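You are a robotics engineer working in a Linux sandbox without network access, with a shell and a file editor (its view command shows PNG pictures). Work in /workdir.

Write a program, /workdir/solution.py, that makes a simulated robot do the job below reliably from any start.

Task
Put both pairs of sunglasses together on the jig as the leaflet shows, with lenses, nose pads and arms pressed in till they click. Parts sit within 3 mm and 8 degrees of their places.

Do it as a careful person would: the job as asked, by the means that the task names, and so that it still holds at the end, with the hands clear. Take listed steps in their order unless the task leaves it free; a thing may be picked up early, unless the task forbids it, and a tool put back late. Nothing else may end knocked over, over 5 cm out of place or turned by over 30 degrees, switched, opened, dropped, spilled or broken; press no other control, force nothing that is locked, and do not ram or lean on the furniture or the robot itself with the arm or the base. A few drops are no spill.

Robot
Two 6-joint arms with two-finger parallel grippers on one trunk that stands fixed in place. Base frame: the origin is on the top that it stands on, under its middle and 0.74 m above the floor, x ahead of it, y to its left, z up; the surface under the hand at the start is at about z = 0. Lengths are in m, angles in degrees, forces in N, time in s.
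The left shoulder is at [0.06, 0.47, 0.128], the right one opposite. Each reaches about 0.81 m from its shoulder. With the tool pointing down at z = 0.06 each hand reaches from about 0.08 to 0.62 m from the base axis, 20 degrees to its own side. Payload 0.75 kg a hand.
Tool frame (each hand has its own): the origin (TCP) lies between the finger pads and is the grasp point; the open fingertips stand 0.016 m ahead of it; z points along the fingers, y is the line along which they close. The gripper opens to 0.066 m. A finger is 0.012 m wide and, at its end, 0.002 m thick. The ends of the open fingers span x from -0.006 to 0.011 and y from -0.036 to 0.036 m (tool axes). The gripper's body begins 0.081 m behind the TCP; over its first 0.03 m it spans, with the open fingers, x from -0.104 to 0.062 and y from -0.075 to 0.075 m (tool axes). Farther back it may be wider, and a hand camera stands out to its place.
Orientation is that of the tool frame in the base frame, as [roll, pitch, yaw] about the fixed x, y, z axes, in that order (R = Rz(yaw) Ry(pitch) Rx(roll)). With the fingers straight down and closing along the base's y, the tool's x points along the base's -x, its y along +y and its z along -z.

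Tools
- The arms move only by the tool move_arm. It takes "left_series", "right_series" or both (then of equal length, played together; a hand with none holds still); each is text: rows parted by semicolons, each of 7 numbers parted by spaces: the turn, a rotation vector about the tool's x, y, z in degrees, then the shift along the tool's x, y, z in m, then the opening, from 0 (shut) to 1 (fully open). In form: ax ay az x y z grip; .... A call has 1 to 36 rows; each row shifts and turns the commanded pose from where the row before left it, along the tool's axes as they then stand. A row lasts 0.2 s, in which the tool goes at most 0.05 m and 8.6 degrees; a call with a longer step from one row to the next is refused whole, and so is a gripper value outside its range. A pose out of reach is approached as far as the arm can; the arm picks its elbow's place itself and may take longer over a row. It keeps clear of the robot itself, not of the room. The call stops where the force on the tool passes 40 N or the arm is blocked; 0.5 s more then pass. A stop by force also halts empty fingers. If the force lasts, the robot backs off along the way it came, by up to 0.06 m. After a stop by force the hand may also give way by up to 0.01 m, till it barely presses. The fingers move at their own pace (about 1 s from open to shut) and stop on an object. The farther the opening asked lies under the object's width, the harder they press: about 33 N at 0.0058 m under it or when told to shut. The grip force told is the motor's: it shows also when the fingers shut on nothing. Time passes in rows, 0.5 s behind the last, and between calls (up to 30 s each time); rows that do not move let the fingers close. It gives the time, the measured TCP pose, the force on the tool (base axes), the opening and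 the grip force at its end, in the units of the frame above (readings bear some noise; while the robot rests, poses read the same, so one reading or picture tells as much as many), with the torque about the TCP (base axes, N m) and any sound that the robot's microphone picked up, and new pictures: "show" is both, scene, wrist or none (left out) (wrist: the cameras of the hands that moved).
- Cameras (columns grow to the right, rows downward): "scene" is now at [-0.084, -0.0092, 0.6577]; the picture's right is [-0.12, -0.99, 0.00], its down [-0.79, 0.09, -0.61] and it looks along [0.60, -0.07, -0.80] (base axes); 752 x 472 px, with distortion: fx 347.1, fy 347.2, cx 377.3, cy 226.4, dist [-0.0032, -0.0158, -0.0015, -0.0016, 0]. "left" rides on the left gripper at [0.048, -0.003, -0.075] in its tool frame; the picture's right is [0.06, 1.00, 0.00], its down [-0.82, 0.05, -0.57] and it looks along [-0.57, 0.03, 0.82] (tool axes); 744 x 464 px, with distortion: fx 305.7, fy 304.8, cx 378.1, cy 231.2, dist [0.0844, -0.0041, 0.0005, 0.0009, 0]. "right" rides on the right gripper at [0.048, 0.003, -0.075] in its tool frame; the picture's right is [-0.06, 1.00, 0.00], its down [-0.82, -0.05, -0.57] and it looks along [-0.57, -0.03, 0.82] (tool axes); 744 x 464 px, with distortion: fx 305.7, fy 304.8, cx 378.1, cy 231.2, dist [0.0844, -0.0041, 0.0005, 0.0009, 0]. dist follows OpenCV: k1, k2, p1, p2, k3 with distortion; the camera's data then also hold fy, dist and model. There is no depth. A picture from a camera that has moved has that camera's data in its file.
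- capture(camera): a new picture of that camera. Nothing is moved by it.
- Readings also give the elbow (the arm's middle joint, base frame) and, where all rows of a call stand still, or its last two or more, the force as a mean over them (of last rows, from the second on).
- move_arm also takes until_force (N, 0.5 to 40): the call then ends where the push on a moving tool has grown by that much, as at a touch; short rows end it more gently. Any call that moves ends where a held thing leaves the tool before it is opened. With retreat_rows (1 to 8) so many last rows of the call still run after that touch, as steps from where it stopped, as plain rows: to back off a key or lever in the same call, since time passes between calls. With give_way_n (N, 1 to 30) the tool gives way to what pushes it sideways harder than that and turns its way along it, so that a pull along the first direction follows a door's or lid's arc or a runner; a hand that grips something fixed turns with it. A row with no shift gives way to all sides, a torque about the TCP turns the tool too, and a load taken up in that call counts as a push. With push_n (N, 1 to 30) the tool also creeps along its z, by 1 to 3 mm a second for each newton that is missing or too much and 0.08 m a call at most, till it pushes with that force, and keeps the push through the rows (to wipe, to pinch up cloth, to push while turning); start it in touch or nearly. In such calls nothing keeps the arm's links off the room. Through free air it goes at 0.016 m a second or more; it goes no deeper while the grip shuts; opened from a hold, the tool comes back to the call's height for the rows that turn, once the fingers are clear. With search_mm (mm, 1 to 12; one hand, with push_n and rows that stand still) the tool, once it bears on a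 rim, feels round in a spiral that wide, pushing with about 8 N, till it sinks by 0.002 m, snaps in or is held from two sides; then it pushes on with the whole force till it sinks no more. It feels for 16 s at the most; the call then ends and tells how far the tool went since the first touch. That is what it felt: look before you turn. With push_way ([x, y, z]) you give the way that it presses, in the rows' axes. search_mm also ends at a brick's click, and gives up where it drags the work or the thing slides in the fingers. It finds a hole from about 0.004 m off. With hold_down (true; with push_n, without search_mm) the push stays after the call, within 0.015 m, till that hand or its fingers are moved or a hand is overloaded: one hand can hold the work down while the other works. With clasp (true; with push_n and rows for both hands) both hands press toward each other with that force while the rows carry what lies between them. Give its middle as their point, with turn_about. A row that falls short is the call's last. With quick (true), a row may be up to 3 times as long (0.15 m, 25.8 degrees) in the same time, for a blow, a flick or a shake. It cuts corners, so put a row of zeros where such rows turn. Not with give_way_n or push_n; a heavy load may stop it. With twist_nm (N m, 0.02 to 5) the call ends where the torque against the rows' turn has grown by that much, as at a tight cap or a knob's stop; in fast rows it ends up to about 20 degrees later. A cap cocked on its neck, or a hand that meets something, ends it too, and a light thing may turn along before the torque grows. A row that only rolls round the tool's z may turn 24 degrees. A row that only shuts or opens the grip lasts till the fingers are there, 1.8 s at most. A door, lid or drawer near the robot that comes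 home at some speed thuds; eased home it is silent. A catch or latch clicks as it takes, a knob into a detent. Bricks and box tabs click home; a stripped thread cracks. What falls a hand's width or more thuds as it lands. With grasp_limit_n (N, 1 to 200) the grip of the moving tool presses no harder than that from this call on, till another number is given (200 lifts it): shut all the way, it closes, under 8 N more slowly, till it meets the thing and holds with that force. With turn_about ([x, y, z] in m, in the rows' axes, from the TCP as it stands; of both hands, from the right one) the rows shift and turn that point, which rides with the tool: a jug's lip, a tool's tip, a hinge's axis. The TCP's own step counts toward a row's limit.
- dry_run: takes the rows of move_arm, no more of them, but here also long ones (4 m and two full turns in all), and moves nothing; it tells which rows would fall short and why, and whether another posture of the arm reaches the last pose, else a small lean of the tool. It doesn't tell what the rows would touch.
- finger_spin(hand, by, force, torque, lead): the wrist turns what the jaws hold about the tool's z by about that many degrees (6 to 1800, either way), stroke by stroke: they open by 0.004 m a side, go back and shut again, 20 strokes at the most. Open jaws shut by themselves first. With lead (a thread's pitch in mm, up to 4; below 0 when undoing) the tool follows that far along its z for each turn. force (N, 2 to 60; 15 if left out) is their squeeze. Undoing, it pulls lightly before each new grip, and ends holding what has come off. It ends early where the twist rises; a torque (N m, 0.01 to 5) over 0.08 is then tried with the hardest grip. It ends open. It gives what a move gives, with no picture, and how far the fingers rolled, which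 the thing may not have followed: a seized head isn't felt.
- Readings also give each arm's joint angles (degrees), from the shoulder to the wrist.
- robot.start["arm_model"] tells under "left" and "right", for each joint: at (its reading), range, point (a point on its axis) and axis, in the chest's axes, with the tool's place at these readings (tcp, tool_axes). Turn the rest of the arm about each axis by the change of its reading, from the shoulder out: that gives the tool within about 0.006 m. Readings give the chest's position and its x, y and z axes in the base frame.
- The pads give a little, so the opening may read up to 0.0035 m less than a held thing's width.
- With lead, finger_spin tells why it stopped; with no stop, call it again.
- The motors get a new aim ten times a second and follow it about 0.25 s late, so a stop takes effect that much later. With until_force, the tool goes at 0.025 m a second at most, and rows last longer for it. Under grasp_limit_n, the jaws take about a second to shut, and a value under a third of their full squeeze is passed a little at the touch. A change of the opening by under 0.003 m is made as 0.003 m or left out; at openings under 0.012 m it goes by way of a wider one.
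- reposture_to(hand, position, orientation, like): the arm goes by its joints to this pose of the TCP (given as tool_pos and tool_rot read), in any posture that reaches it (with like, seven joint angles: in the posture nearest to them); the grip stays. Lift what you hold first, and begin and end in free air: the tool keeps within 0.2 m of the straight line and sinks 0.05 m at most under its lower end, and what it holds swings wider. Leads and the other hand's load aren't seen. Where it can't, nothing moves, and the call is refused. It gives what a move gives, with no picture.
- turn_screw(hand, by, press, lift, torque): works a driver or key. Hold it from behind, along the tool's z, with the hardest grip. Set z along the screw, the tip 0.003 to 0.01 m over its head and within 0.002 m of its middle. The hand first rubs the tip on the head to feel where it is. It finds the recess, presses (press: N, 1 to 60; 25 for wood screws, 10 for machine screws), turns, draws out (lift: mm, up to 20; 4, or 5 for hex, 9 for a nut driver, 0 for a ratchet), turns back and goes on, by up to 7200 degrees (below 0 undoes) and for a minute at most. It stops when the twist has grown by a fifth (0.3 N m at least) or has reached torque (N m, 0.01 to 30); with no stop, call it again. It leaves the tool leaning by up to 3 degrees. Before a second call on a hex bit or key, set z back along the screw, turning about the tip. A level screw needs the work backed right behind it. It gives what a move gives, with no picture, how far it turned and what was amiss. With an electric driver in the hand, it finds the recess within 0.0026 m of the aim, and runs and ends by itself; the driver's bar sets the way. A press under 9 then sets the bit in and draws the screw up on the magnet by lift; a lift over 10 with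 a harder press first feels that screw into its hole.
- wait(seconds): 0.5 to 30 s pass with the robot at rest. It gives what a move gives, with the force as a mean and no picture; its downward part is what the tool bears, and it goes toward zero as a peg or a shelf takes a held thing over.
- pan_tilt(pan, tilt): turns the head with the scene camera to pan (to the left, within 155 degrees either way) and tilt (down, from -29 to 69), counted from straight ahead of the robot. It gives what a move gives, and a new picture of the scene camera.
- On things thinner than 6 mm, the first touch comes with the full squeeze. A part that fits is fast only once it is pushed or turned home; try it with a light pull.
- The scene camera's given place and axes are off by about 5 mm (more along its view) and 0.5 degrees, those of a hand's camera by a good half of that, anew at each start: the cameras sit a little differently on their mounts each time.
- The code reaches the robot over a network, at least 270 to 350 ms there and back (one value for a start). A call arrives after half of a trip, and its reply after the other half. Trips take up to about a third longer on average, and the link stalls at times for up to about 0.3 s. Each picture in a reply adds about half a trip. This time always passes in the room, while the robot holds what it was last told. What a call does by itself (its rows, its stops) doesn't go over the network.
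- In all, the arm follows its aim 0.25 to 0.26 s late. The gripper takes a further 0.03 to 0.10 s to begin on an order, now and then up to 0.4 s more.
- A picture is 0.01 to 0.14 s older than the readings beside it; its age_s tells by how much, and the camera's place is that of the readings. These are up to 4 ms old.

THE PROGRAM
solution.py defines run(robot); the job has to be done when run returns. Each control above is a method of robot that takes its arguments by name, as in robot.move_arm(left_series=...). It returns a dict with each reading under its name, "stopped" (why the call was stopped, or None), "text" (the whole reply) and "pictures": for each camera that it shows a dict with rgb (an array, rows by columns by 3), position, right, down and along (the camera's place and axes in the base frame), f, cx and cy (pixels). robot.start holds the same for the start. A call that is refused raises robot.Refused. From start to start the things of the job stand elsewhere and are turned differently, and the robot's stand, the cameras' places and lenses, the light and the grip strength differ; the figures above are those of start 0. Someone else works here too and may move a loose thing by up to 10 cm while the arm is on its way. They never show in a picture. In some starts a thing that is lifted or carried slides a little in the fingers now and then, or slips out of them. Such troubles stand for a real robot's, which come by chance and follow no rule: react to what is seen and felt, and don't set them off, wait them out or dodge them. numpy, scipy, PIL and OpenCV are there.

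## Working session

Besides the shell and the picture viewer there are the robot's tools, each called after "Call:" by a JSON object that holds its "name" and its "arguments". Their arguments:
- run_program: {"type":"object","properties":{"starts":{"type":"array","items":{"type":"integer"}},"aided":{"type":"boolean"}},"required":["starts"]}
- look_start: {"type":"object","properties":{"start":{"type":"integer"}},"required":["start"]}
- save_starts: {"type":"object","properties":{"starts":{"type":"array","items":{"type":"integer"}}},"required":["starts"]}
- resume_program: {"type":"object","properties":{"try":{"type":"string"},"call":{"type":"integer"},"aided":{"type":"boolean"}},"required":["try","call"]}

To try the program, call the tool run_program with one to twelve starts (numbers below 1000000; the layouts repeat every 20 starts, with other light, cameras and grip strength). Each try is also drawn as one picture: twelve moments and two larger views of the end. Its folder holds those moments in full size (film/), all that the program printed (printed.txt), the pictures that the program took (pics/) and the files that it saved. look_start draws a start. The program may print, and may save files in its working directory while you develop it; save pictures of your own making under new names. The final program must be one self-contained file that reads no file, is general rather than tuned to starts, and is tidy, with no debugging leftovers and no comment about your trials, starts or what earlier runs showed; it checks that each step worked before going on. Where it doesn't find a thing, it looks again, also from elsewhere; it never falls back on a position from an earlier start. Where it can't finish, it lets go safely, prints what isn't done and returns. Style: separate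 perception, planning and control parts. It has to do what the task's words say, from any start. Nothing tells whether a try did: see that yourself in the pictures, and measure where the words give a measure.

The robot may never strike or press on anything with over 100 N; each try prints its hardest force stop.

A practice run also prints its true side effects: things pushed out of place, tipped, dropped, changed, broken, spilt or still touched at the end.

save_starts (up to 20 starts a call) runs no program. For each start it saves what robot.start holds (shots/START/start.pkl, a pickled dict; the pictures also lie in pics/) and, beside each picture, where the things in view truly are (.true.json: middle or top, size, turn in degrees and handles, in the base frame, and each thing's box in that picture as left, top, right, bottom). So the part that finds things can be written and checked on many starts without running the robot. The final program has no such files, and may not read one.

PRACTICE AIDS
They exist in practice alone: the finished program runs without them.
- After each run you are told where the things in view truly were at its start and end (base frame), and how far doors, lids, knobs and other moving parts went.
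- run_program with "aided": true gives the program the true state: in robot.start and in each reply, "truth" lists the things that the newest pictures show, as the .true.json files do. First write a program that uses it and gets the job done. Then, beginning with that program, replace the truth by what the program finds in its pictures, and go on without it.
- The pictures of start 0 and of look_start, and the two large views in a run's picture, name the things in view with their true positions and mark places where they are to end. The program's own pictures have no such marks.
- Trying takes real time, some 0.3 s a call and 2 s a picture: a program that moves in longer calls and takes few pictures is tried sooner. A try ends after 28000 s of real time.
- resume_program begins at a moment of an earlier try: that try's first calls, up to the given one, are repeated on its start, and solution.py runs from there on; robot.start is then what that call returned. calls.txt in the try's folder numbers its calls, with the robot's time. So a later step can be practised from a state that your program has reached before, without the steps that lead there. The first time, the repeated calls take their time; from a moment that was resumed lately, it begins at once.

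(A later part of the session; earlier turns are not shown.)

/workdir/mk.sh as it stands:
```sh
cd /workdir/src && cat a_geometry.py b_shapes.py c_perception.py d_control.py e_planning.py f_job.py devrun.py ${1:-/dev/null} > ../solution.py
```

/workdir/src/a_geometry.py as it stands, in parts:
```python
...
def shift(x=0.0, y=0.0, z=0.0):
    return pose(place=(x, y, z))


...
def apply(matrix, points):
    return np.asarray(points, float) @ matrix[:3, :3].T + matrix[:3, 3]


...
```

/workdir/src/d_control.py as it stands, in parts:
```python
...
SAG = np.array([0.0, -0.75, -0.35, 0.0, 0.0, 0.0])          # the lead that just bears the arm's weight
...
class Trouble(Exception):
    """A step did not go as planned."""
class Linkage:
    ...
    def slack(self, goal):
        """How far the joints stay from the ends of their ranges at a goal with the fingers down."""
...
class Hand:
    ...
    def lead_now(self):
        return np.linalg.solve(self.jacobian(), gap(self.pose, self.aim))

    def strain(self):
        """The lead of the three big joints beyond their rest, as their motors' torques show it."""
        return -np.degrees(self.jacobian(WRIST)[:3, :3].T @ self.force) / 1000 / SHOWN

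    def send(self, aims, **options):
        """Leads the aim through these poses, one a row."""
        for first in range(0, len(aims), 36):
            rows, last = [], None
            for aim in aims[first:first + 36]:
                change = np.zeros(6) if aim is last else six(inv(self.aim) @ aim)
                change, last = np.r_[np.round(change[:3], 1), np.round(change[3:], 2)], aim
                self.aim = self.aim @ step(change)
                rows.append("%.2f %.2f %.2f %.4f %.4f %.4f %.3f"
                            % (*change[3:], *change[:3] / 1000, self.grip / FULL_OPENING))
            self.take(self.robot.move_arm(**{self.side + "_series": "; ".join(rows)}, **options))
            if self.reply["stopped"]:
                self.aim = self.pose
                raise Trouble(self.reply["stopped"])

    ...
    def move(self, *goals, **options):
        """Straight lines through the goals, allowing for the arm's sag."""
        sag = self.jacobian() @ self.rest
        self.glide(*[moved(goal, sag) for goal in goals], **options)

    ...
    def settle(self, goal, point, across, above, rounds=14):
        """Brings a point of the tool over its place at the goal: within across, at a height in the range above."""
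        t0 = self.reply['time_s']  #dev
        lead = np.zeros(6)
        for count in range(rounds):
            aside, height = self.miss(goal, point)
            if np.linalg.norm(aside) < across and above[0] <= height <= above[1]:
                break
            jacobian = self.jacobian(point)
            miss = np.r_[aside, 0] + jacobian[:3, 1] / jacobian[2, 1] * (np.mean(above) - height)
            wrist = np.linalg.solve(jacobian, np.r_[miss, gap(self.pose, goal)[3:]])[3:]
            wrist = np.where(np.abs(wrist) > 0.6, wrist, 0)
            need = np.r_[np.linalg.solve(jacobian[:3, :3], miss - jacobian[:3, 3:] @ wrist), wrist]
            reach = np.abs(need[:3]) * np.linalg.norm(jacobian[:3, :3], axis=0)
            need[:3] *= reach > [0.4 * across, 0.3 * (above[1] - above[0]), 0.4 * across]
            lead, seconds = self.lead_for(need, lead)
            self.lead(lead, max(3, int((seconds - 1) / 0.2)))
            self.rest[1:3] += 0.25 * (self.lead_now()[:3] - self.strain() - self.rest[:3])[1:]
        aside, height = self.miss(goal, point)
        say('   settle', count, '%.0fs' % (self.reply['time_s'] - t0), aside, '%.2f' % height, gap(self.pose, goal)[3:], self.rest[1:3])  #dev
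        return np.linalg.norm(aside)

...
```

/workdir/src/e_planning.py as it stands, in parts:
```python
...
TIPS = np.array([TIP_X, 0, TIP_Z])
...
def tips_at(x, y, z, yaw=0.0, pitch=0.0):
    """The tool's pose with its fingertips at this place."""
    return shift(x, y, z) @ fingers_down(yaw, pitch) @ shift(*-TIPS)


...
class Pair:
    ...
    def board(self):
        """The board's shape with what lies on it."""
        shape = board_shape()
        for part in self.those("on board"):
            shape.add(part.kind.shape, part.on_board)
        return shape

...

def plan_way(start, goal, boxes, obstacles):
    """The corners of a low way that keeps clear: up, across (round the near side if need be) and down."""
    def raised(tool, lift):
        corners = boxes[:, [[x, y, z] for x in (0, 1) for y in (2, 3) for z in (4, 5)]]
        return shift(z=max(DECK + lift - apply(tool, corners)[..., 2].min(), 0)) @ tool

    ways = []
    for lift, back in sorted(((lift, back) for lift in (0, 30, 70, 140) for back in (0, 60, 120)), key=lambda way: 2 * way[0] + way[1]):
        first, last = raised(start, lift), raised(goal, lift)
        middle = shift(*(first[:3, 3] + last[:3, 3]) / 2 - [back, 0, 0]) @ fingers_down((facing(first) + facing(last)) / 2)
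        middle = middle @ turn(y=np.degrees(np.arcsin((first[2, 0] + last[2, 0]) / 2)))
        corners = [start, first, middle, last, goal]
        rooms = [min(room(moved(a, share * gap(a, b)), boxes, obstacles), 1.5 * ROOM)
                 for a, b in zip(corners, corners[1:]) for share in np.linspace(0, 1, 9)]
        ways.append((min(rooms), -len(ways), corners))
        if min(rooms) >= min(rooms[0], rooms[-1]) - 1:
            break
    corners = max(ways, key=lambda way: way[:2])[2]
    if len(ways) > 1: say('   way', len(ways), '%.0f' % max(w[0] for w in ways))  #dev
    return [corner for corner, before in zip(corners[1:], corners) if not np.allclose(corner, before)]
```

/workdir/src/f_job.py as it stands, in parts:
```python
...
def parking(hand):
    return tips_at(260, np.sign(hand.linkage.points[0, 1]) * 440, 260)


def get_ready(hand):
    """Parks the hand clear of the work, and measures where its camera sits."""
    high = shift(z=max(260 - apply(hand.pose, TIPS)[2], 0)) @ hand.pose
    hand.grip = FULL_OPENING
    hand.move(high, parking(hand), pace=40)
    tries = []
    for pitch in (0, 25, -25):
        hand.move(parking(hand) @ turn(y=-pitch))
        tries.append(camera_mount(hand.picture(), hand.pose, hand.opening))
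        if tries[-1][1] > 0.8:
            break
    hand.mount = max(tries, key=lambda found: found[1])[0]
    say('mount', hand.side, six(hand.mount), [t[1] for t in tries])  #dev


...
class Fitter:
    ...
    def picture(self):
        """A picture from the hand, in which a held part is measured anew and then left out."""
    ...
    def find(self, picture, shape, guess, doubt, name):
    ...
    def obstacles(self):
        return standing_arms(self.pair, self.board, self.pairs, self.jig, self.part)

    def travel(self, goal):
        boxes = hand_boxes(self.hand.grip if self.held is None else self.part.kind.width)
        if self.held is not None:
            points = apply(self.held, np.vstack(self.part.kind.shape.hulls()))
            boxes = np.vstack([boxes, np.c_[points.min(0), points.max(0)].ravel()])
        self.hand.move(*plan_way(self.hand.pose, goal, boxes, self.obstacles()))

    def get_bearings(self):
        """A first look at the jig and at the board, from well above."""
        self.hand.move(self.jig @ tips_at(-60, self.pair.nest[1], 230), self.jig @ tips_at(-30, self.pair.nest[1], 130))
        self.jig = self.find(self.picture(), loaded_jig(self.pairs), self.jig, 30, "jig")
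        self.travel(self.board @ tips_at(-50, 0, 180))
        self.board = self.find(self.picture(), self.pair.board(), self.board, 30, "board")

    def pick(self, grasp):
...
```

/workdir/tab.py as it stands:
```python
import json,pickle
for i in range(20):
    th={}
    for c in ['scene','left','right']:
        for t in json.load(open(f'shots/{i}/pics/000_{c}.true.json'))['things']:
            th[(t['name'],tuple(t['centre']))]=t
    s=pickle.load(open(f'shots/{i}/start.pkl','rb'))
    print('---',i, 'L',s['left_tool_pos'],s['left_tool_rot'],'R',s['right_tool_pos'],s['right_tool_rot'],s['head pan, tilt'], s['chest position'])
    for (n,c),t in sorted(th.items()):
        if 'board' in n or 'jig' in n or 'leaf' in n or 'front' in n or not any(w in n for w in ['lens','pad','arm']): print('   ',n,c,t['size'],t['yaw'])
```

```bash
cd /workdir && python - <<'E'
s=open('src/d_control.py').read()
s=s.replace('''            if self.reply["stopped"]:
                self.aim = self.pose
                raise Trouble(self.reply["stopped"])''','''            if self.reply["stopped"] or "out of reach" in self.reply["text"]:
                self.aim = self.pose
                raise Trouble(self.reply["stopped"] or "a pose is out of reach")''')
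s=s.replace('''            self.rest[1:3] += 0.25 * (self.lead_now()[:3] - self.strain() - self.rest[:3])[1:]
''','''            self.rest[1:3] += 0.25 * (self.lead_now()[:3] - self.strain() - self.rest[:3])[1:]
            self.rest = np.clip(self.rest, SAG - 1, SAG + 1)
''')
open('src/d_control.py','w').write(s)
s=open('src/e_planning.py').read()
s=s.replace("def plan_way(start, goal, boxes, obstacles):","def plan_way(start, goal, boxes, linkage, obstacles):")
s=s.replace('''        ways.append((min(rooms), -len(ways), corners))
        if min(rooms) >= min(rooms[0], rooms[-1]) - 1:
''','''        merit = min(rooms) - 2 * max(8 - min(linkage.slack(corner) for corner in (first, middle, last)), 0)
        ways.append((merit, -len(ways), corners))
        if merit >= min(rooms[0], rooms[-1]) - 1:
''')
open('src/e_planning.py','w').write(s)
s=open('src/f_job.py').read()
s=s.replace("* 440, 260)","* 440, 230)")
s=s.replace('''    high = shift(z=max(260 - apply(hand.pose, TIPS)[2], 0)) @ hand.pose
''','').replace("hand.move(high, parking(hand), pace=40)","hand.move(parking(hand), pace=40)")
s=s.replace("boxes, self.obstacles())","boxes, self.hand.linkage, self.obstacles())")
s=s.replace("self.hand.move(self.jig @ tips_at(-60, self.pair.nest[1], 230), self.jig @ tips_at(-30, self.pair.nest[1], 130))","self.travel(self.board @ tips_at(-50, 0, 200))\n        self.board = self.find(self.picture(), self.pair.board(), self.board, 30, \"board\")\n        self.travel(self.jig @ tips_at(-40, self.pair.nest[1], 110))")
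s=s.replace('''        self.travel(self.board @ tips_at(-50, 0, 180))
        self.board = self.find(self.picture(), self.pair.board(), self.board, 30, "board")
''','')
open('src/f_job.py','w').write(s)
E
sh mk.sh; python tab.py | grep -- --- | cut -c1-120
```

```text
--- 0 L [0.3282, 0.3183, 0.2641] [179.5, -0.6, 179.9] R [0.2881, -0.0179, 0.215] [-179.1, -0.5, -179.7] [-6.9, 52.7] [0.
--- 1 L [0.2909, 0.4045, 0.3277] [179.9, -0.7, -180.0] R [0.3956, -0.4699, 0.2034] [-179.9, -0.8, -179.8] [4.1, 62.1] [-
--- 2 L [0.2924, 0.1991, 0.2823] [179.4, -0.4, 179.8] R [0.3498, -0.046, 0.2152] [-179.2, -0.6, -179.8] [4.6, 54.7] [-0.
--- 3 L [0.3149, 0.2756, 0.3181] [179.4, -0.6, -180.0] R [0.289, 0.0034, 0.2151] [-179.3, -0.4, -179.6] [-0.9, 49.3] [0.
--- 4 L [0.3281, 0.1296, 0.2611] [179.3, -0.6, 179.8] R [0.3304, -0.1224, 0.2161] [-179.3, -0.5, -179.7] [-4.9, 54.6] [0
--- 5 L [0.299, 0.1887, 0.2502] [179.4, -0.5, 179.8] R [0.3489, -0.0518, 0.2153] [-179.2, -0.6, -179.8] [-5.1, 62.4] [0.
--- 6 L [0.4084, 0.2591, 0.2167] [179.5, -0.4, 179.9] R [0.3263, -0.1356, 0.2596] [-179.4, -0.5, -179.8] [-18.1, 54.9] [
--- 7 L [0.2784, 0.3131, 0.329] [179.6, -0.4, -180.0] R [0.2892, 0.001, 0.2153] [-179.2, -0.4, -179.8] [9.8, 54.8] [-0.0
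--- 8 L [0.3736, 0.1852, 0.2161] [179.3, -0.7, 179.8] R [0.3368, -0.102, 0.2156] [-179.3, -0.7, -179.6] [-2.0, 63.2] [-0
--- 9 L [0.331, 0.1207, 0.2158] [179.2, -0.6, 179.7] R [0.3215, -0.1441, 0.2167] [-179.4, -0.5, -179.7] [-13.6, 54.5] [0
--- 10 L [0.3995, 0.3778, 0.2634] [179.7, -0.8, -180.0] R [0.2879, -0.0211, 0.2153] [-179.2, -0.4, -179.8] [0.2, 46.7] [
--- 11 L [0.3689, 0.4614, 0.2817] [180.0, -0.7, 180.0] R [0.3956, -0.4705, 0.2036] [-179.8, -0.8, -179.9] [17.0, 65.2] [
--- 12 L [0.2996, 0.1872, 0.2528] [179.3, -0.6, 179.9] R [0.3412, -0.0901, 0.2542] [-179.2, -0.6, -179.7] [-4.2, 62.0] [
--- 13 L [0.43, 0.3153, 0.2165] [179.7, -0.8, 179.9] R [0.3518, -0.0323, 0.2146] [-179.2, -0.6, -179.8] [-2.2, 60.7] [0.
--- 14 L [0.3274, 0.129, 0.2161] [179.4, -0.6, 179.7] R [0.332, -0.1174, 0.2158] [-179.2, -0.6, -179.8] [-8.7, 57.8] [0.
--- 15 L [0.3219, 0.2672, 0.2587] [179.4, -0.6, -180.0] R [0.347, -0.0631, 0.2144] [-179.1, -0.6, -179.8] [-13.7, 62.0] 
--- 16 L [0.323, 0.3165, 0.3162] [179.6, -0.6, 179.9] R [0.2881, -0.0154, 0.2154] [-179.2, -0.4, -179.7] [-8.2, 58.7] [0
--- 17 L [0.37, 0.3512, 0.2779] [179.6, -0.7, 179.9] R [0.3954, -0.4703, 0.2037] [-179.9, -0.8, -179.8] [-9.5, 52.8] [0.
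--- 18 L [0.373, 0.1855, 0.2164] [179.5, -0.7, 179.8] R [0.3268, -0.1313, 0.2659] [-179.3, -0.6, -179.7] [-14.5, 55.1] [
--- 19 L [0.3603, 0.3266, 0.2886] [179.8, -0.7, 179.8] R [0.3487, -0.0541, 0.2151] [-179.2, -0.6, -179.8] [-5.4, 57.9] [
```

Call:
{"name": "run_program", "arguments": {"starts": [0], "aided": true}}

```text
start 0: the program crashed; ended at 634 s after 309 calls; force stops 0; side effects: tortoise arm1 is still touched; picture: runs/026_start0/film.png
truly, at the start (base frame, m): tortoiseshell sunglasses front middle [0.232, 0.282, 0.026], turned -88.0 degrees; coral sunglasses front middle [0.239, -0.307, 0.026], turned -98.0 degrees; green lens middle [0.293, 0.334, 0.023], turned -88.0 degrees; green lens middle [0.297, 0.234, 0.023], turned -88.0 degrees; orange nose pad middle [0.294, 0.284, 0.025], turned -88.0 degrees; tortoiseshell sunglasses arm middle [0.338, 0.32, 0.08], turned -88.0 degrees; tortoiseshell sunglasses arm middle [0.34, 0.25, 0.08], turned -88.0 degrees; blue lens middle [0.308, -0.266, 0.023], turned -98.0 degrees; blue lens middle [0.294, -0.365, 0.023], turned -98.0 degrees; white nose pad middle [0.301, -0.316, 0.025], turned -98.0 degrees; coral sunglasses arm middle [0.35, -0.288, 0.08], turned -98.0 degrees; coral sunglasses arm middle [0.34, -0.357, 0.08], turned -98.0 degrees; sunglasses jig middle [0.35, 0.0, 0.018], turned -90.0 degrees; tortoiseshell parts board middle [0.287, 0.284, 0.022], turned -88.0 degrees; leaflet middle [0.556, -0.084, 0.133], turned -85.0 degrees; coral parts board middle [0.293, -0.315, 0.022], turned -98.0 degrees
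truly, at the end (base frame, m): tortoiseshell sunglasses front middle [0.35, 0.086, 0.036], turned -90.0 degrees; coral sunglasses front middle [0.239, -0.307, 0.026], turned -98.0 degrees; green lens middle [0.349, 0.12, 0.034], turned 76.0 degrees; green lens middle [0.35, 0.053, 0.034], turned 104.0 degrees; orange nose pad middle [0.355, 0.087, 0.042], turned -94.0 degrees; tortoiseshell sunglasses arm middle [0.345, 0.024, 0.117], turned -91.0 degrees; blue lens middle [0.308, -0.266, 0.023], turned -98.0 degrees; blue lens middle [0.294, -0.365, 0.023], turned -98.0 degrees; white nose pad middle [0.301, -0.316, 0.025], turned -98.0 degrees; coral sunglasses arm middle [0.35, -0.288, 0.08], turned -98.0 degrees; coral sunglasses arm middle [0.34, -0.357, 0.08], turned -98.0 degrees; sunglasses jig middle [0.35, 0.0, 0.018], turned -90.0 degrees; leaflet middle [0.556, -0.084, 0.133], turned -85.0 degrees; coral parts board middle [0.293, -0.315, 0.022], turned -98.0 degrees; tortoiseshell parts board middle [0.283, 0.289, 0.022], turned -88.0 degrees
 0.89  76 [-0.77  0.2   2.95  0.73 -0.06 -3.23]
NOT DONE nose pad
== tortoiseshell arm [ 13.05 -65.55   3.55] 582.3
   plan [14.11  0.    0.    0.  ]
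   42 board  0.91 263 [ 1.92  5.06  2.24 -0.45 -0.44  0.04]
   42 part   0.98  58 [-0.01  0.19 -0.01  0.14 -0.02 -0.6 ]
   43 board  0.92 228 [-1.44 -0.78 -0.31  0.01  0.17 -0.06]
   43 part   0.96  47 [-0.01  0.14  0.    0.12  0.04 -0.62]
   settle 2 3s [-0.16  1.09] 1.50 [0.02 0.25 0.44] [-0.27  0.11]
   44 board  0.86 180 [-0.08 -0.82 -0.26  0.01 -0.09 -0.08]
   44 part   1.00  37 [-0.01  0.09  0.    0.05  0.01 -0.1 ]
   settle 5 9s [-0.3  -0.35] 0.29 [ 0.33  0.01 -0.11] [-0.15  0.13]
   grip 4.1000000000000005 [-1.36  0.19 -0.02  0.32 -0.3  -0.38]
   45 held   1.00  46 [ 1.03 -0.02  0.4  -0.42  0.65  0.  ]
   46 held   1.00  46 [0.02 0.18 0.01 0.23 0.16 0.03]
   46 jig    0.65 395 [ 0.19  0.82  6.71 -1.28 -0.17 -0.77]
   46 front  0.60 260 [-0.23 -0.21  0.15 -0.07 -0.1   0.05]
   47 held   1.00  46 [-0.    0.09  0.02  0.1   0.02  0.06]
   47 jig    0.68 290 [-1.94 -0.94  0.75 -0.4   0.23 -0.51]
   47 front  0.65 209 [-0.3  -0.12  0.17 -0.12 -0.04  0.13]
   settle 4 8s [-0.43 -0.96] 1.02 [-0.8   0.2   0.23] [-0.44  0.2 ]
   48 held   1.00  46 [-0.01  0.1   0.03  0.14  0.02  0.08]
   48 jig    0.57 262 [ 3.94 -0.28 -4.7   0.31 -0.28  0.05]
Traceback (most recent call last):
  File "solution.py", line 1117, in run
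    Fitter(hand, pair, pairs, board.pose, jig.pose).build()
    ~~~~~~~~~~~~~~~~~~~~~~~~~~~~~~~~~~~~~~~~~~~~~~~~~~~~~^^
  File "solution.py", line 1102, in build
    self.fit(part)
    ~~~~~~~~^^^^^^
  File "solution.py", line 1095, in fit
    done = {FRONT: self.lay_front, LENS: self.lay_lens, PAD: self.lay_pad, ARM: self.lay_arm}[part.kind](laid)
  File "solution.py", line 1082, in lay_arm
    self.bring(laid, TENON + 0.7, 0.3)
    ~~~~~~~~~~^^^^^^^^^^^^^^^^^^^^^^^^
  File "solution.py", line 1016, in bring
    target = self.see_target(3)
  File "solution.py", line 944, in see_target
    self.jig = self.find(picture, loaded_jig(self.pairs), self.jig, doubt, "jig")
               ~~~~~~~~~^^^^^^^^^^^^^^^^^^^^^^^^^^^^^^^^^^^^^^^^^^^^^^^^^^^^^^^^^
  File "solution.py", line 926, in find
    raise Trouble(f"the {name} is not where it was")
<run_path>.Trouble: the jig is not where it was
```

```bash
cd /workdir; ls; ls runs | tail -5; cat runs/026_start0/printed.txt | cut -c1-260
```

```text
ba.py
ba_board.py
ba_jig.py
board.pkl
board2.pkl
body.py
bun.py
clear.py
fing.pkl
fing.py
fing2.py
geo.py
hyst.npy
jig.pkl
kin.py
lay.pkl
lib0.py
lib1.py
mk.sh
mont.py
off.py
par.pkl
par2.pkl
pics
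plot.py
runs
shots
solution.py
src
src_v1
start0
t.py
t2.py
t3.py
tab.py
022_start0
023_start0
024_start0
025_start0
026_start0
mount left [ 45.37  -3.99 -73.07 -28.47 -26.3   83.49] [np.float64(0.9375)]
mount right [ 41.2    3.2  -67.94 -26.89 -28.68  90.48] [np.float64(0.9875)]
[(np.float64(0.6911421911421911), array([351.41,   5.49,   2.53,   0.41,  -0.07,  -0.23])), (np.float64(0.7366136034732272), array([289.08, 289.86,   4.19,   0.7 ,  -0.74,   1.79])), (np.float64(0.7837837837837838), array([ 295.25, -310.72,   -2.29,    0.68,  
    1 board  0.94 847 [ 1.68  5.82 -5.76  1.51 -0.06 -0.81]
    2 jig    0.83 390 [ 0.85  3.55 -6.83  1.8  -0.32 -0.91]
== tortoiseshell front [0. 0. 0.] 24.0
   plan [19.2  0.   0.   0. ]
   way 2 24
    3 board  0.88 630 [-0.63 -4.13  0.96 -0.06  0.46 -0.43]
    3 part   0.80 253 [-0.05 -0.05 -0.07  0.    0.08 -0.02]
    4 board  0.88 545 [-0.64 -1.75  0.21 -0.13  0.16 -0.21]
    4 part   0.88 311 [ 0.   -0.06 -0.13 -0.1  -0.06 -0.04]
   settle 3 6s [-0.6  0.1] 0.99 [ 0.03  0.2  -0.14] [-0.14 -0.17]
    5 board  0.88 526 [-0.4  -1.27  0.17 -0.03  0.1  -0.16]
    5 part   0.89 341 [-0.01 -0.03 -0.05 -0.04 -0.1  -0.06]
   settle 5 18s [-0.52 -0.15] 0.04 [0.16 0.27 0.18] [-0.08 -0.02]
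   grip 54.1 [ 0.4   1.65 -0.21 -0.52 -0.16  0.34]
    6 held   0.70 250 [ 0.56 -0.79 -0.31 -0.64 -0.54 -0.27]
   way 2 24
    7 held   0.79 302 [ 0.64  0.34  0.29  0.13  0.45 -0.86]
    7 jig    0.88 250 [-0.63 -0.69  0.52 -0.02  0.14 -0.09]
    8 held   0.87 334 [ 0.04 -0.    0.15  0.19 -0.06 -0.01]
    8 jig    0.90 234 [-0.39 -0.77 -0.03 -0.06 -0.05 -0.05]
   settle 3 5s [0.01 0.54] 0.74 [-0.52  0.47  0.61] [-0.16  0.11]
    9 held   0.90 350 [-0.04  0.06  0.14  0.15  0.03  0.07]
    9 jig    0.88 153 [-0.54 -0.82 -0.21  0.05  0.22 -0.17]
   miss [ 0.02 -0.43] 1.25
   push 3 [-0.04  1.06  0.01] [-0.97  0.86  1.56] [ 1.01 -0.48 -0.36]
   push 3 [-0.04  1.07 -0.34] [-2.4   3.48  5.61] [ 1.11 -0.48 -0.36]
   10 jig    0.75 369 [ 0.74  1.16  0.66 -0.18 -0.39  0.18]
   10 placed 0.81 290 [ 0.1   0.52 -0.08 -0.02 -0.15 -0.37]
DONE front
== tortoiseshell lens [  0.  -33.5   2.5] 92.7
   plan [  13.45    1.   -105.     90.  ]
   11 board  0.99 189 [ 4.28  3.67  4.4   0.05 -0.32  0.44]
   11 part   1.00  80 [ 0.06  0.04  0.05  0.   -0.   -0.31]
   12 board  0.90 197 [-0.74 -1.06 -0.29  0.18 -0.03 -0.05]
   12 part   0.99  79 [ 0.06  0.05  0.07  0.01  0.01 -0.13]
   settle 1 2s [-1.04  0.56] 0.34 [-0.13  0.06  0.41] [-0.23  0.07]
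   13 board  0.92 155 [-0.25 -1.03 -0.02 -0.11  0.06 -0.13]
   13 part   0.99  79 [ 0.01  0.02 -0.02  0.04 -0.02  0.  ]
   settle 6 19s [ 0.33 -0.13] 0.60 [-0.19  0.18  0.23] [-0.18  0.16]
   grip 44.2 [ 0.66  0.4  -0.73 -0.35  0.33  0.09]
   14 held   0.98  60 [ 0.54  0.    0.11  0.26 -0.57 -0.  ]
   15 held   0.97  61 [ 0.11  0.06 -0.17 -0.44 -1.12  0.  ]
   15 jig    0.83 248 [-0.9   0.78 -0.78 -0.23 -0.01 -0.34]
   15 front  0.89 156 [ 0.06  0.08  0.1   0.04 -0.02 -0.15]
   16 held   0.94  58 [-0.03 -0.06 -0.16  0.94 -0.09  0.  ]
   16 jig    0.76 278 [-0.18 -1.05  0.87 -0.29 -0.27 -0.1 ]
   16 front  0.83 200 [ 0.02  0.03  0.06  0.02 -0.   -0.1 ]
   settle 1 2s [-0.54 -0.38] 0.58 [-0.73  0.21  0.08] [-0.31  0.24]
   17 held   0.97  61 [ 0.07 -0.1   0.24  0.53  0.27  0.  ]
   17 jig    0.73 293 [-0.36 -0.46 -0.45  0.43  0.28 -0.14]
   17 front  0.82 233 [ 0.01 -0.   -0.05  0.09 -0.01 -0.06]
   miss [-0.66 -1.26] 0.97
   settle 5 16s [0.13 0.04] 1.14 [-0.27  0.05 -0.04] [-0.61  0.3 ]
   18 held   1.00  63 [ 0.01 -0.03 -0.19  0.81 -0.82  0.  ]
   18 jig    0.75 302 [ 0.24 -0.42  0.15 -0.03 -0.2   0.03]
   18 front  0.85 241 [ 0.02  0.   -0.05  0.11  0.03 -0.07]
   miss [ 0.15 -0.43] 0.84
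   19 jig    0.72 349 [-0.53  0.11 -0.72  0.09 -0.49  0.01]
   19 front  0.86 257 [-0.05 -0.    0.03  0.04  0.14 -0.03]
   19 placed 1.00  80 [ 0.04 -0.31  2.76 -0.88  0.42  0.99]
   settle 5 10s [-0.74 -1.43] 1.89 [-0.78  0.18 -0.22] [-0.58  0.4 ]
   push 4 [-0.35  1.98  5.49] [ 0.69 -1.5   3.33] 
   push 8 [-0.24  2.33  5.27] [ 0.54 -1.18  7.92] 
   push 12 [-0.25  2.42  5.16] [ 0.24 -0.6  10.87] 
   push 16 [-0.26  2.64  4.85] [-0.92  0.94 14.19] 
   push 20 [-0.28  2.69  4.83] [-0.06 -0.3  16.66] 
!! 193.1 None ['heard: snap']
   push 24 [-0.08  2.38  4.34] [ 1.21 -2.24 19.43] 
   20 jig    0.74 387 [ 1.83  0.5   1.39 -0.09 -0.25  0.38]
   20 front  0.78 269 [-0.05  0.    0.03  0.07  0.26  0.01]
   20 placed 0.93  57 [-0.05 -0.78  2.65 -0.4   0.07  0.87]
DONE lens
== tortoiseshell lens [ 0.  33.5  2.5] 198.9
   plan [ 13.7   1.  105.  -90. ]
   way 10 24
   21 board  0.98 210 [-8.99 -0.65 -7.08 -0.44  1.19 -0.12]
   21 part   1.00  80 [-0.01 -0.05 -0.01  0.    0.01  0.32]
   22 board  0.92 183 [ 0.11 -1.89  0.87 -0.28 -0.07 -0.24]
   22 part   1.00  80 [ 0.   -0.06 -0.06 -0.03  0.04  0.36]
   settle 3 6s [1.27 0.34] 0.17 [ 0.14 -0.72 -0.51] [-0.19  0.31]
   23 board  0.96 170 [ 0.22 -1.05  0.84 -0.27  0.    0.  ]
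   23 part   0.97  78 [-0.02 -0.05 -0.12 -0.09  0.04  0.07]
   settle 2 4s [0.25 0.44] 0.61 [ 0.17 -0.2   0.43] [-0.05  0.17]
   grip 44.2 [ 1.03  0.28 -0.41 -0.3   0.21  0.28]
   24 held   0.98  62 [-0.25 -0.47  0.07  0.23  0.78  0.  ]
   way 12 12
   25 held   0.92  48 [-0.02 -0.04  0.1  -1.01  1.61 -0.  ]
   25 jig    0.85 485 [ 1.28  1.85  0.54  0.11 -0.05  0.48]
   25 front  0.91 189 [-0.21  0.04  0.04  0.09  0.3  -0.14]
   26 held   0.86  50 [ 0.04  0.09 -0.05 -0.95 -1.56 -0.  ]
   26 jig    0.79 374 [-1.47 -1.52 -0.67  0.19  0.04 -0.34]
   26 front  0.82 251 [-0.12  0.    0.17  0.15  0.38 -0.09]
   settle 3 5s [-0.53 -0.36] 1.22 [-0.59  0.32  0.83] [-0.36  0.17]
   27 held   0.98  55 [ 0.06 -0.04  0.3  -1.19  0.26 -0.  ]
   27 jig    0.78 329 [ 0.26 -0.49  0.28 -0.05 -0.14  0.07]
   27 front  0.81 270 [-0.09  0.03  0.21  0.11  0.52 -0.  ]
   miss [-0.46 -0.84] 1.34
   settle 13 33s [-0.64 -1.56] 1.36 [-0.95  0.38  0.07] [-0.53  0.34]
   28 held   0.89  56 [-0.03 -0.06  0.12  0.52 -0.53  0.  ]
   28 jig    0.77 343 [ 0.08 -0.61 -0.3   0.07 -0.15 -0.04]
   28 front  0.81 276 [-0.08  0.07  0.23  0.04  0.65  0.05]
   miss [-0.49 -2.23] 1.69
   settle 13 26s [-0.9  -0.97] 1.43 [-0.81  0.57  0.44] [-0.49  0.23]
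   29 held   0.95  54 [-0.04 -0.04  0.01  0.31  0.76 -0.  ]
   29 jig    0.76 333 [-0.12 -0.02  0.2   0.01 -0.01  0.03]
   29 front  0.81 271 [-0.1   0.04  0.2   0.03  0.75 -0.  ]
   miss [-0.94 -0.93] 1.36
   settle 13 40s [-0.19 -0.15] 1.01 [-0.48 -0.09  0.93] [-0.84  0.23]
   30 jig    0.70 422 [ 0.16  0.5  -0.08 -0.12 -0.07  0.  ]
   30 front  0.80 286 [-0.09  0.1   0.25  0.03  0.83 -0.09]
   30 placed 0.89  71 [ 0.01 -0.23  1.67 -0.73 -0.06  0.01]
   settle 4 10s [ 0.07 -0.82] 2.51 [-0.56  0.32 -0.14] [-0.38  0.22]
   push 4 [0.28 2.69 6.1 ] [ 1.28 -1.86  1.81] 
   push 8 [-0.55  3.81  3.72] [-2.    1.79  4.63] 
   push 12 [-0.55  4.03  3.52] [-1.4   1.77 10.27] 
   push 16 [-0.48  3.97  3.24] [-3.    2.43 15.13] 
!! 381.0 None ['heard: snap']
   push 20 [-0.58  3.97  2.66] [-2.43  2.27 18.78] 
   31 jig    0.74 534 [-0.51  0.77 -0.64 -0.13  0.24 -0.02]
   31 front  0.78 310 [-0.12  0.04  0.15  0.06  0.86 -0.05]
   31 placed 0.98  61 [-0.16  0.83  2.47  0.4  -0.32 -0.89]
DONE lens
== tortoiseshell nose pad [11.   0.   4.9] 386.9
   plan [14.21  2.    0.    0.  ]
   way 4 24
   32 board  0.95 380 [ 8.4   5.3   2.13  1.19 -1.68  0.8 ]
   32 part   1.00  92 [ 0.26 -0.01 -0.01 -0.04  0.25  0.02]
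   33 board  0.96 298 [-1.19 -1.33  0.01  0.05  0.3  -0.12]
   33 part   1.00  87 [ 0.2   0.   -0.08 -0.08  0.3   0.08]
   settle 1 2s [-0.06 -1.02] 1.67 [ 0.36  0.12 -0.41] [-0.27  0.1 ]
   34 board  0.92 164 [ 0.03 -0.81  0.19 -0.03  0.12  0.06]
   34 part   0.95  83 [ 0.13 -0.1  -0.1  -0.09 -0.11 -0.29]
   settle 10 22s [-0.26 -0.16] 0.19 [-0.76  0.37  0.67] [0.1  0.09]
   grip 16.299999999999997 [-0.65  0.34  0.02 -0.52 -0.5   0.91]
   35 held   0.94  44 [ 0.31  0.59 -0.1   0.06 -0.67 -0.23]
   way 2 24
   36 held   0.98  46 [-0.11  0.02 -0.2  -0.06  1.21  0.01]
   36 jig    0.78 624 [2.42 0.96 0.95 0.2  0.47 0.39]
   36 front  0.82 458 [-0.21  0.02  0.2   0.05  0.62  0.01]
   37 held   0.81  38 [ 0.08 -0.03 -0.01 -0.1  -0.33  0.01]
   37 jig    0.81 568 [-0.67 -0.98 -0.28  0.09  0.11 -0.07]
   37 front  0.83 451 [-0.13  0.    0.13  0.01  0.45 -0.01]
   settle 4 8s [ 0.46 -1.56] 0.53 [-1.13  0.31  0.25] [-0.18  0.22]
   38 held   1.00  47 [-0.07  0.03  0.02  0.2   0.19 -0.1 ]
   38 jig    0.78 458 [-0.46 -0.41  0.05 -0.05  0.14 -0.07]
   38 front  0.78 384 [-0.06  0.01  0.07  0.02  0.26  0.03]
   miss [ 0.21 -1.72] 0.95
   settle 13 36s [ 0.21 -0.64] 0.24 [-0.92  0.25  0.43] [-0.52  0.29]
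   39 held   1.00  47 [ 0.09 -0.01 -0.07  0.01  0.03  0.05]
   39 jig    0.74 429 [ 0.05  0.05  0.03  0.01  0.08 -0.06]
   39 front  0.75 362 [-0.02 -0.01  0.02  0.04  0.14  0.04]
   miss [ 0.35 -0.52] 0.27
   settle 13 34s [-0.15 -0.96] 0.86 [-0.73  0.07  0.11] [-0.46  0.14]
   40 held   0.98  46 [ 0.15 -0.02 -0.1   0.11 -0.33 -0.08]
   40 jig    0.76 453 [-0.14 -0.01  0.11  0.04  0.07  0.02]
   40 front  0.78 380 [ 0.01 -0.01  0.    0.02  0.04  0.04]
   miss [-0.36 -1.11] 0.50
   settle 13 39s [-0.34 -0.62] -0.03 [-0.47 -0.05 -0.  ] [-0.34  0.12]
   push 3 [0.65 1.38 3.92] [-1.15  0.59  3.43] [ 0.64 -0.05  0.09]
   push 3 [0.69 1.4  3.92] [-0.44  0.32  4.73] [ 0.73 -0.16 -0.07]
   push 4 [0.69 1.4  3.92] [-1.59  2.25  5.87] [ 0.73 -0.16 -0.07]
   push 8 [0.77 1.49 3.93] [-1.37  2.1   8.2 ] [ 0.99 -0.38 -0.24]
   push 12 [0.85 1.58 4.05] [-1.46  1.74 11.1 ] [ 1.25 -0.59 -0.41]
   push 16 [0.89 1.58 4.05] [-1.12  1.4  14.99] [ 1.24 -0.69 -0.41]
   push 20 [0.89 1.55 4.06] [-2.73  3.75 18.03] [ 1.42 -0.7  -0.32]
   push 24 [1.03 1.62 4.16] [-2.49  3.57 20.32] [ 1.6  -0.81 -0.33]
   push 28 [1.01 1.58 4.18] [-1.62  1.58 23.8 ] [ 1.76 -1.02 -0.34]
   push 32 [1.09 1.64 4.19] [-2.71  3.88 26.67] [ 1.93 -1.24 -0.45]
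   41 jig    0.76 572 [ 0.76  0.71  0.61 -0.23  0.03  0.05]
   41 front  0.81 456 [ 0.03 -0.03 -0.04  0.09 -0.09  0.12]
   41 placed 0.89  76 [-0.77  0.2   2.95  0.73 -0.06 -3.23]
NOT DONE nose pad
== tortoiseshell arm [ 13.05 -65.55   3.55] 582.3
   plan [14.11  0.    0.    0.  ]
   42 board  0.91 263 [ 1.92  5.06  2.24 -0.45 -0.44  0.04]
   42 part   0.98  58 [-0.01  0.19 -0.01  0.14 -0.02 -0.6 ]
   43 board  0.92 228 [-1.44 -0.78 -0.31  0.01  0.17 -0.06]
   43 part   0.96  47 [-0.01  0.14  0.    0.12  0.04 -0.62]
   settle 2 3s [-0.16  1.09] 1.50 [0.02 0.25 0.44] [-0.27  0.11]
   44 board  0.86 180 [-0.08 -0.82 -0.26  0.01 -0.09 -0.08]
   44 part   1.00  37 [-0.01  0.09  0.    0.05  0.01 -0.1 ]
   settle 5 9s [-0.3  -0.35] 0.29 [ 0.33  0.01 -0.11] [-0.15  0.13]
   grip 4.1000000000000005 [-1.36  0.19 -0.02  0.32 -0.3  -0.38]
   45 held   1.00  46 [ 1.03 -0.02  0.4  -0.42  0.65  0.  ]
   46 held   1.00  46 [0.02 0.18 0.01 0.23 0.16 0.03]
   46 jig    0.65 395 [ 0.19  0.82  6.71 -1.28 -0.17 -0.77]
   46 front  0.60 260 [-0.23 -0.21  0.15 -0.07 -0.1   0.05]
   47 held   1.00  46 [-0.    0.09  0.02  0.1   0.02  0.06]
   47 jig    0.68 290 [-1.94 -0.94  0.75 -0.4   0.23 -0.51]
   47 front  0.65 209 [-0.3  -0.12  0.17 -0.12 -0.04  0.13]
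   settle 4 8s [-0.43 -0.96] 1.02 [-0.8   0.2   0.23] [-0.44  0.2 ]
   48 held   1.00  46 [-0.01  0.1   0.03  0.14  0.02  0.08]
   48 jig    0.57 262 [ 3.94 -0.28 -4.7   0.31 -0.28  0.05]
Traceback (most recent call last):
  File "solution.py", line 1117, in run
    Fitter(hand, pair, pairs, board.pose, jig.pose).build()
    ~~~~~~~~~~~~~~~~~~~~~~~~~~~~~~~~~~~~~~~~~~~~~~~~~~~~~^^
  File "solution.py", line 1102, in build
    self.fit(part)
    ~~~~~~~~^^^^^^
  File "solution.py", line 1095, in fit
    done = {FRONT: self.lay_front, LENS: self.lay_lens, PAD: self.lay_pad, ARM: self.lay_arm}[part.kind](laid)
  File "solution.py", line 1082, in lay_arm
    self.bring(laid, TENON + 0.7, 0.3)
    ~~~~~~~~~~^^^^^^^^^^^^^^^^^^^^^^^^
  File "solution.py", line 1016, in bring
    target = self.see_target(3)
  File "solution.py", line 944, in see_target
    self.jig = self.find(picture, loaded_jig(self.pairs), self.jig, doubt, "jig")
               ~~~~~~~~~^^^^^^^^^^^^^^^^^^^^^^^^^^^^^^^^^^^^^^^^^^^^^^^^^^^^^^^^^
  File "solution.py", line 926, in find
    raise Trouble(f"the {name} is not where it was")
<run_path>.Trouble: the jig is not where it was
```

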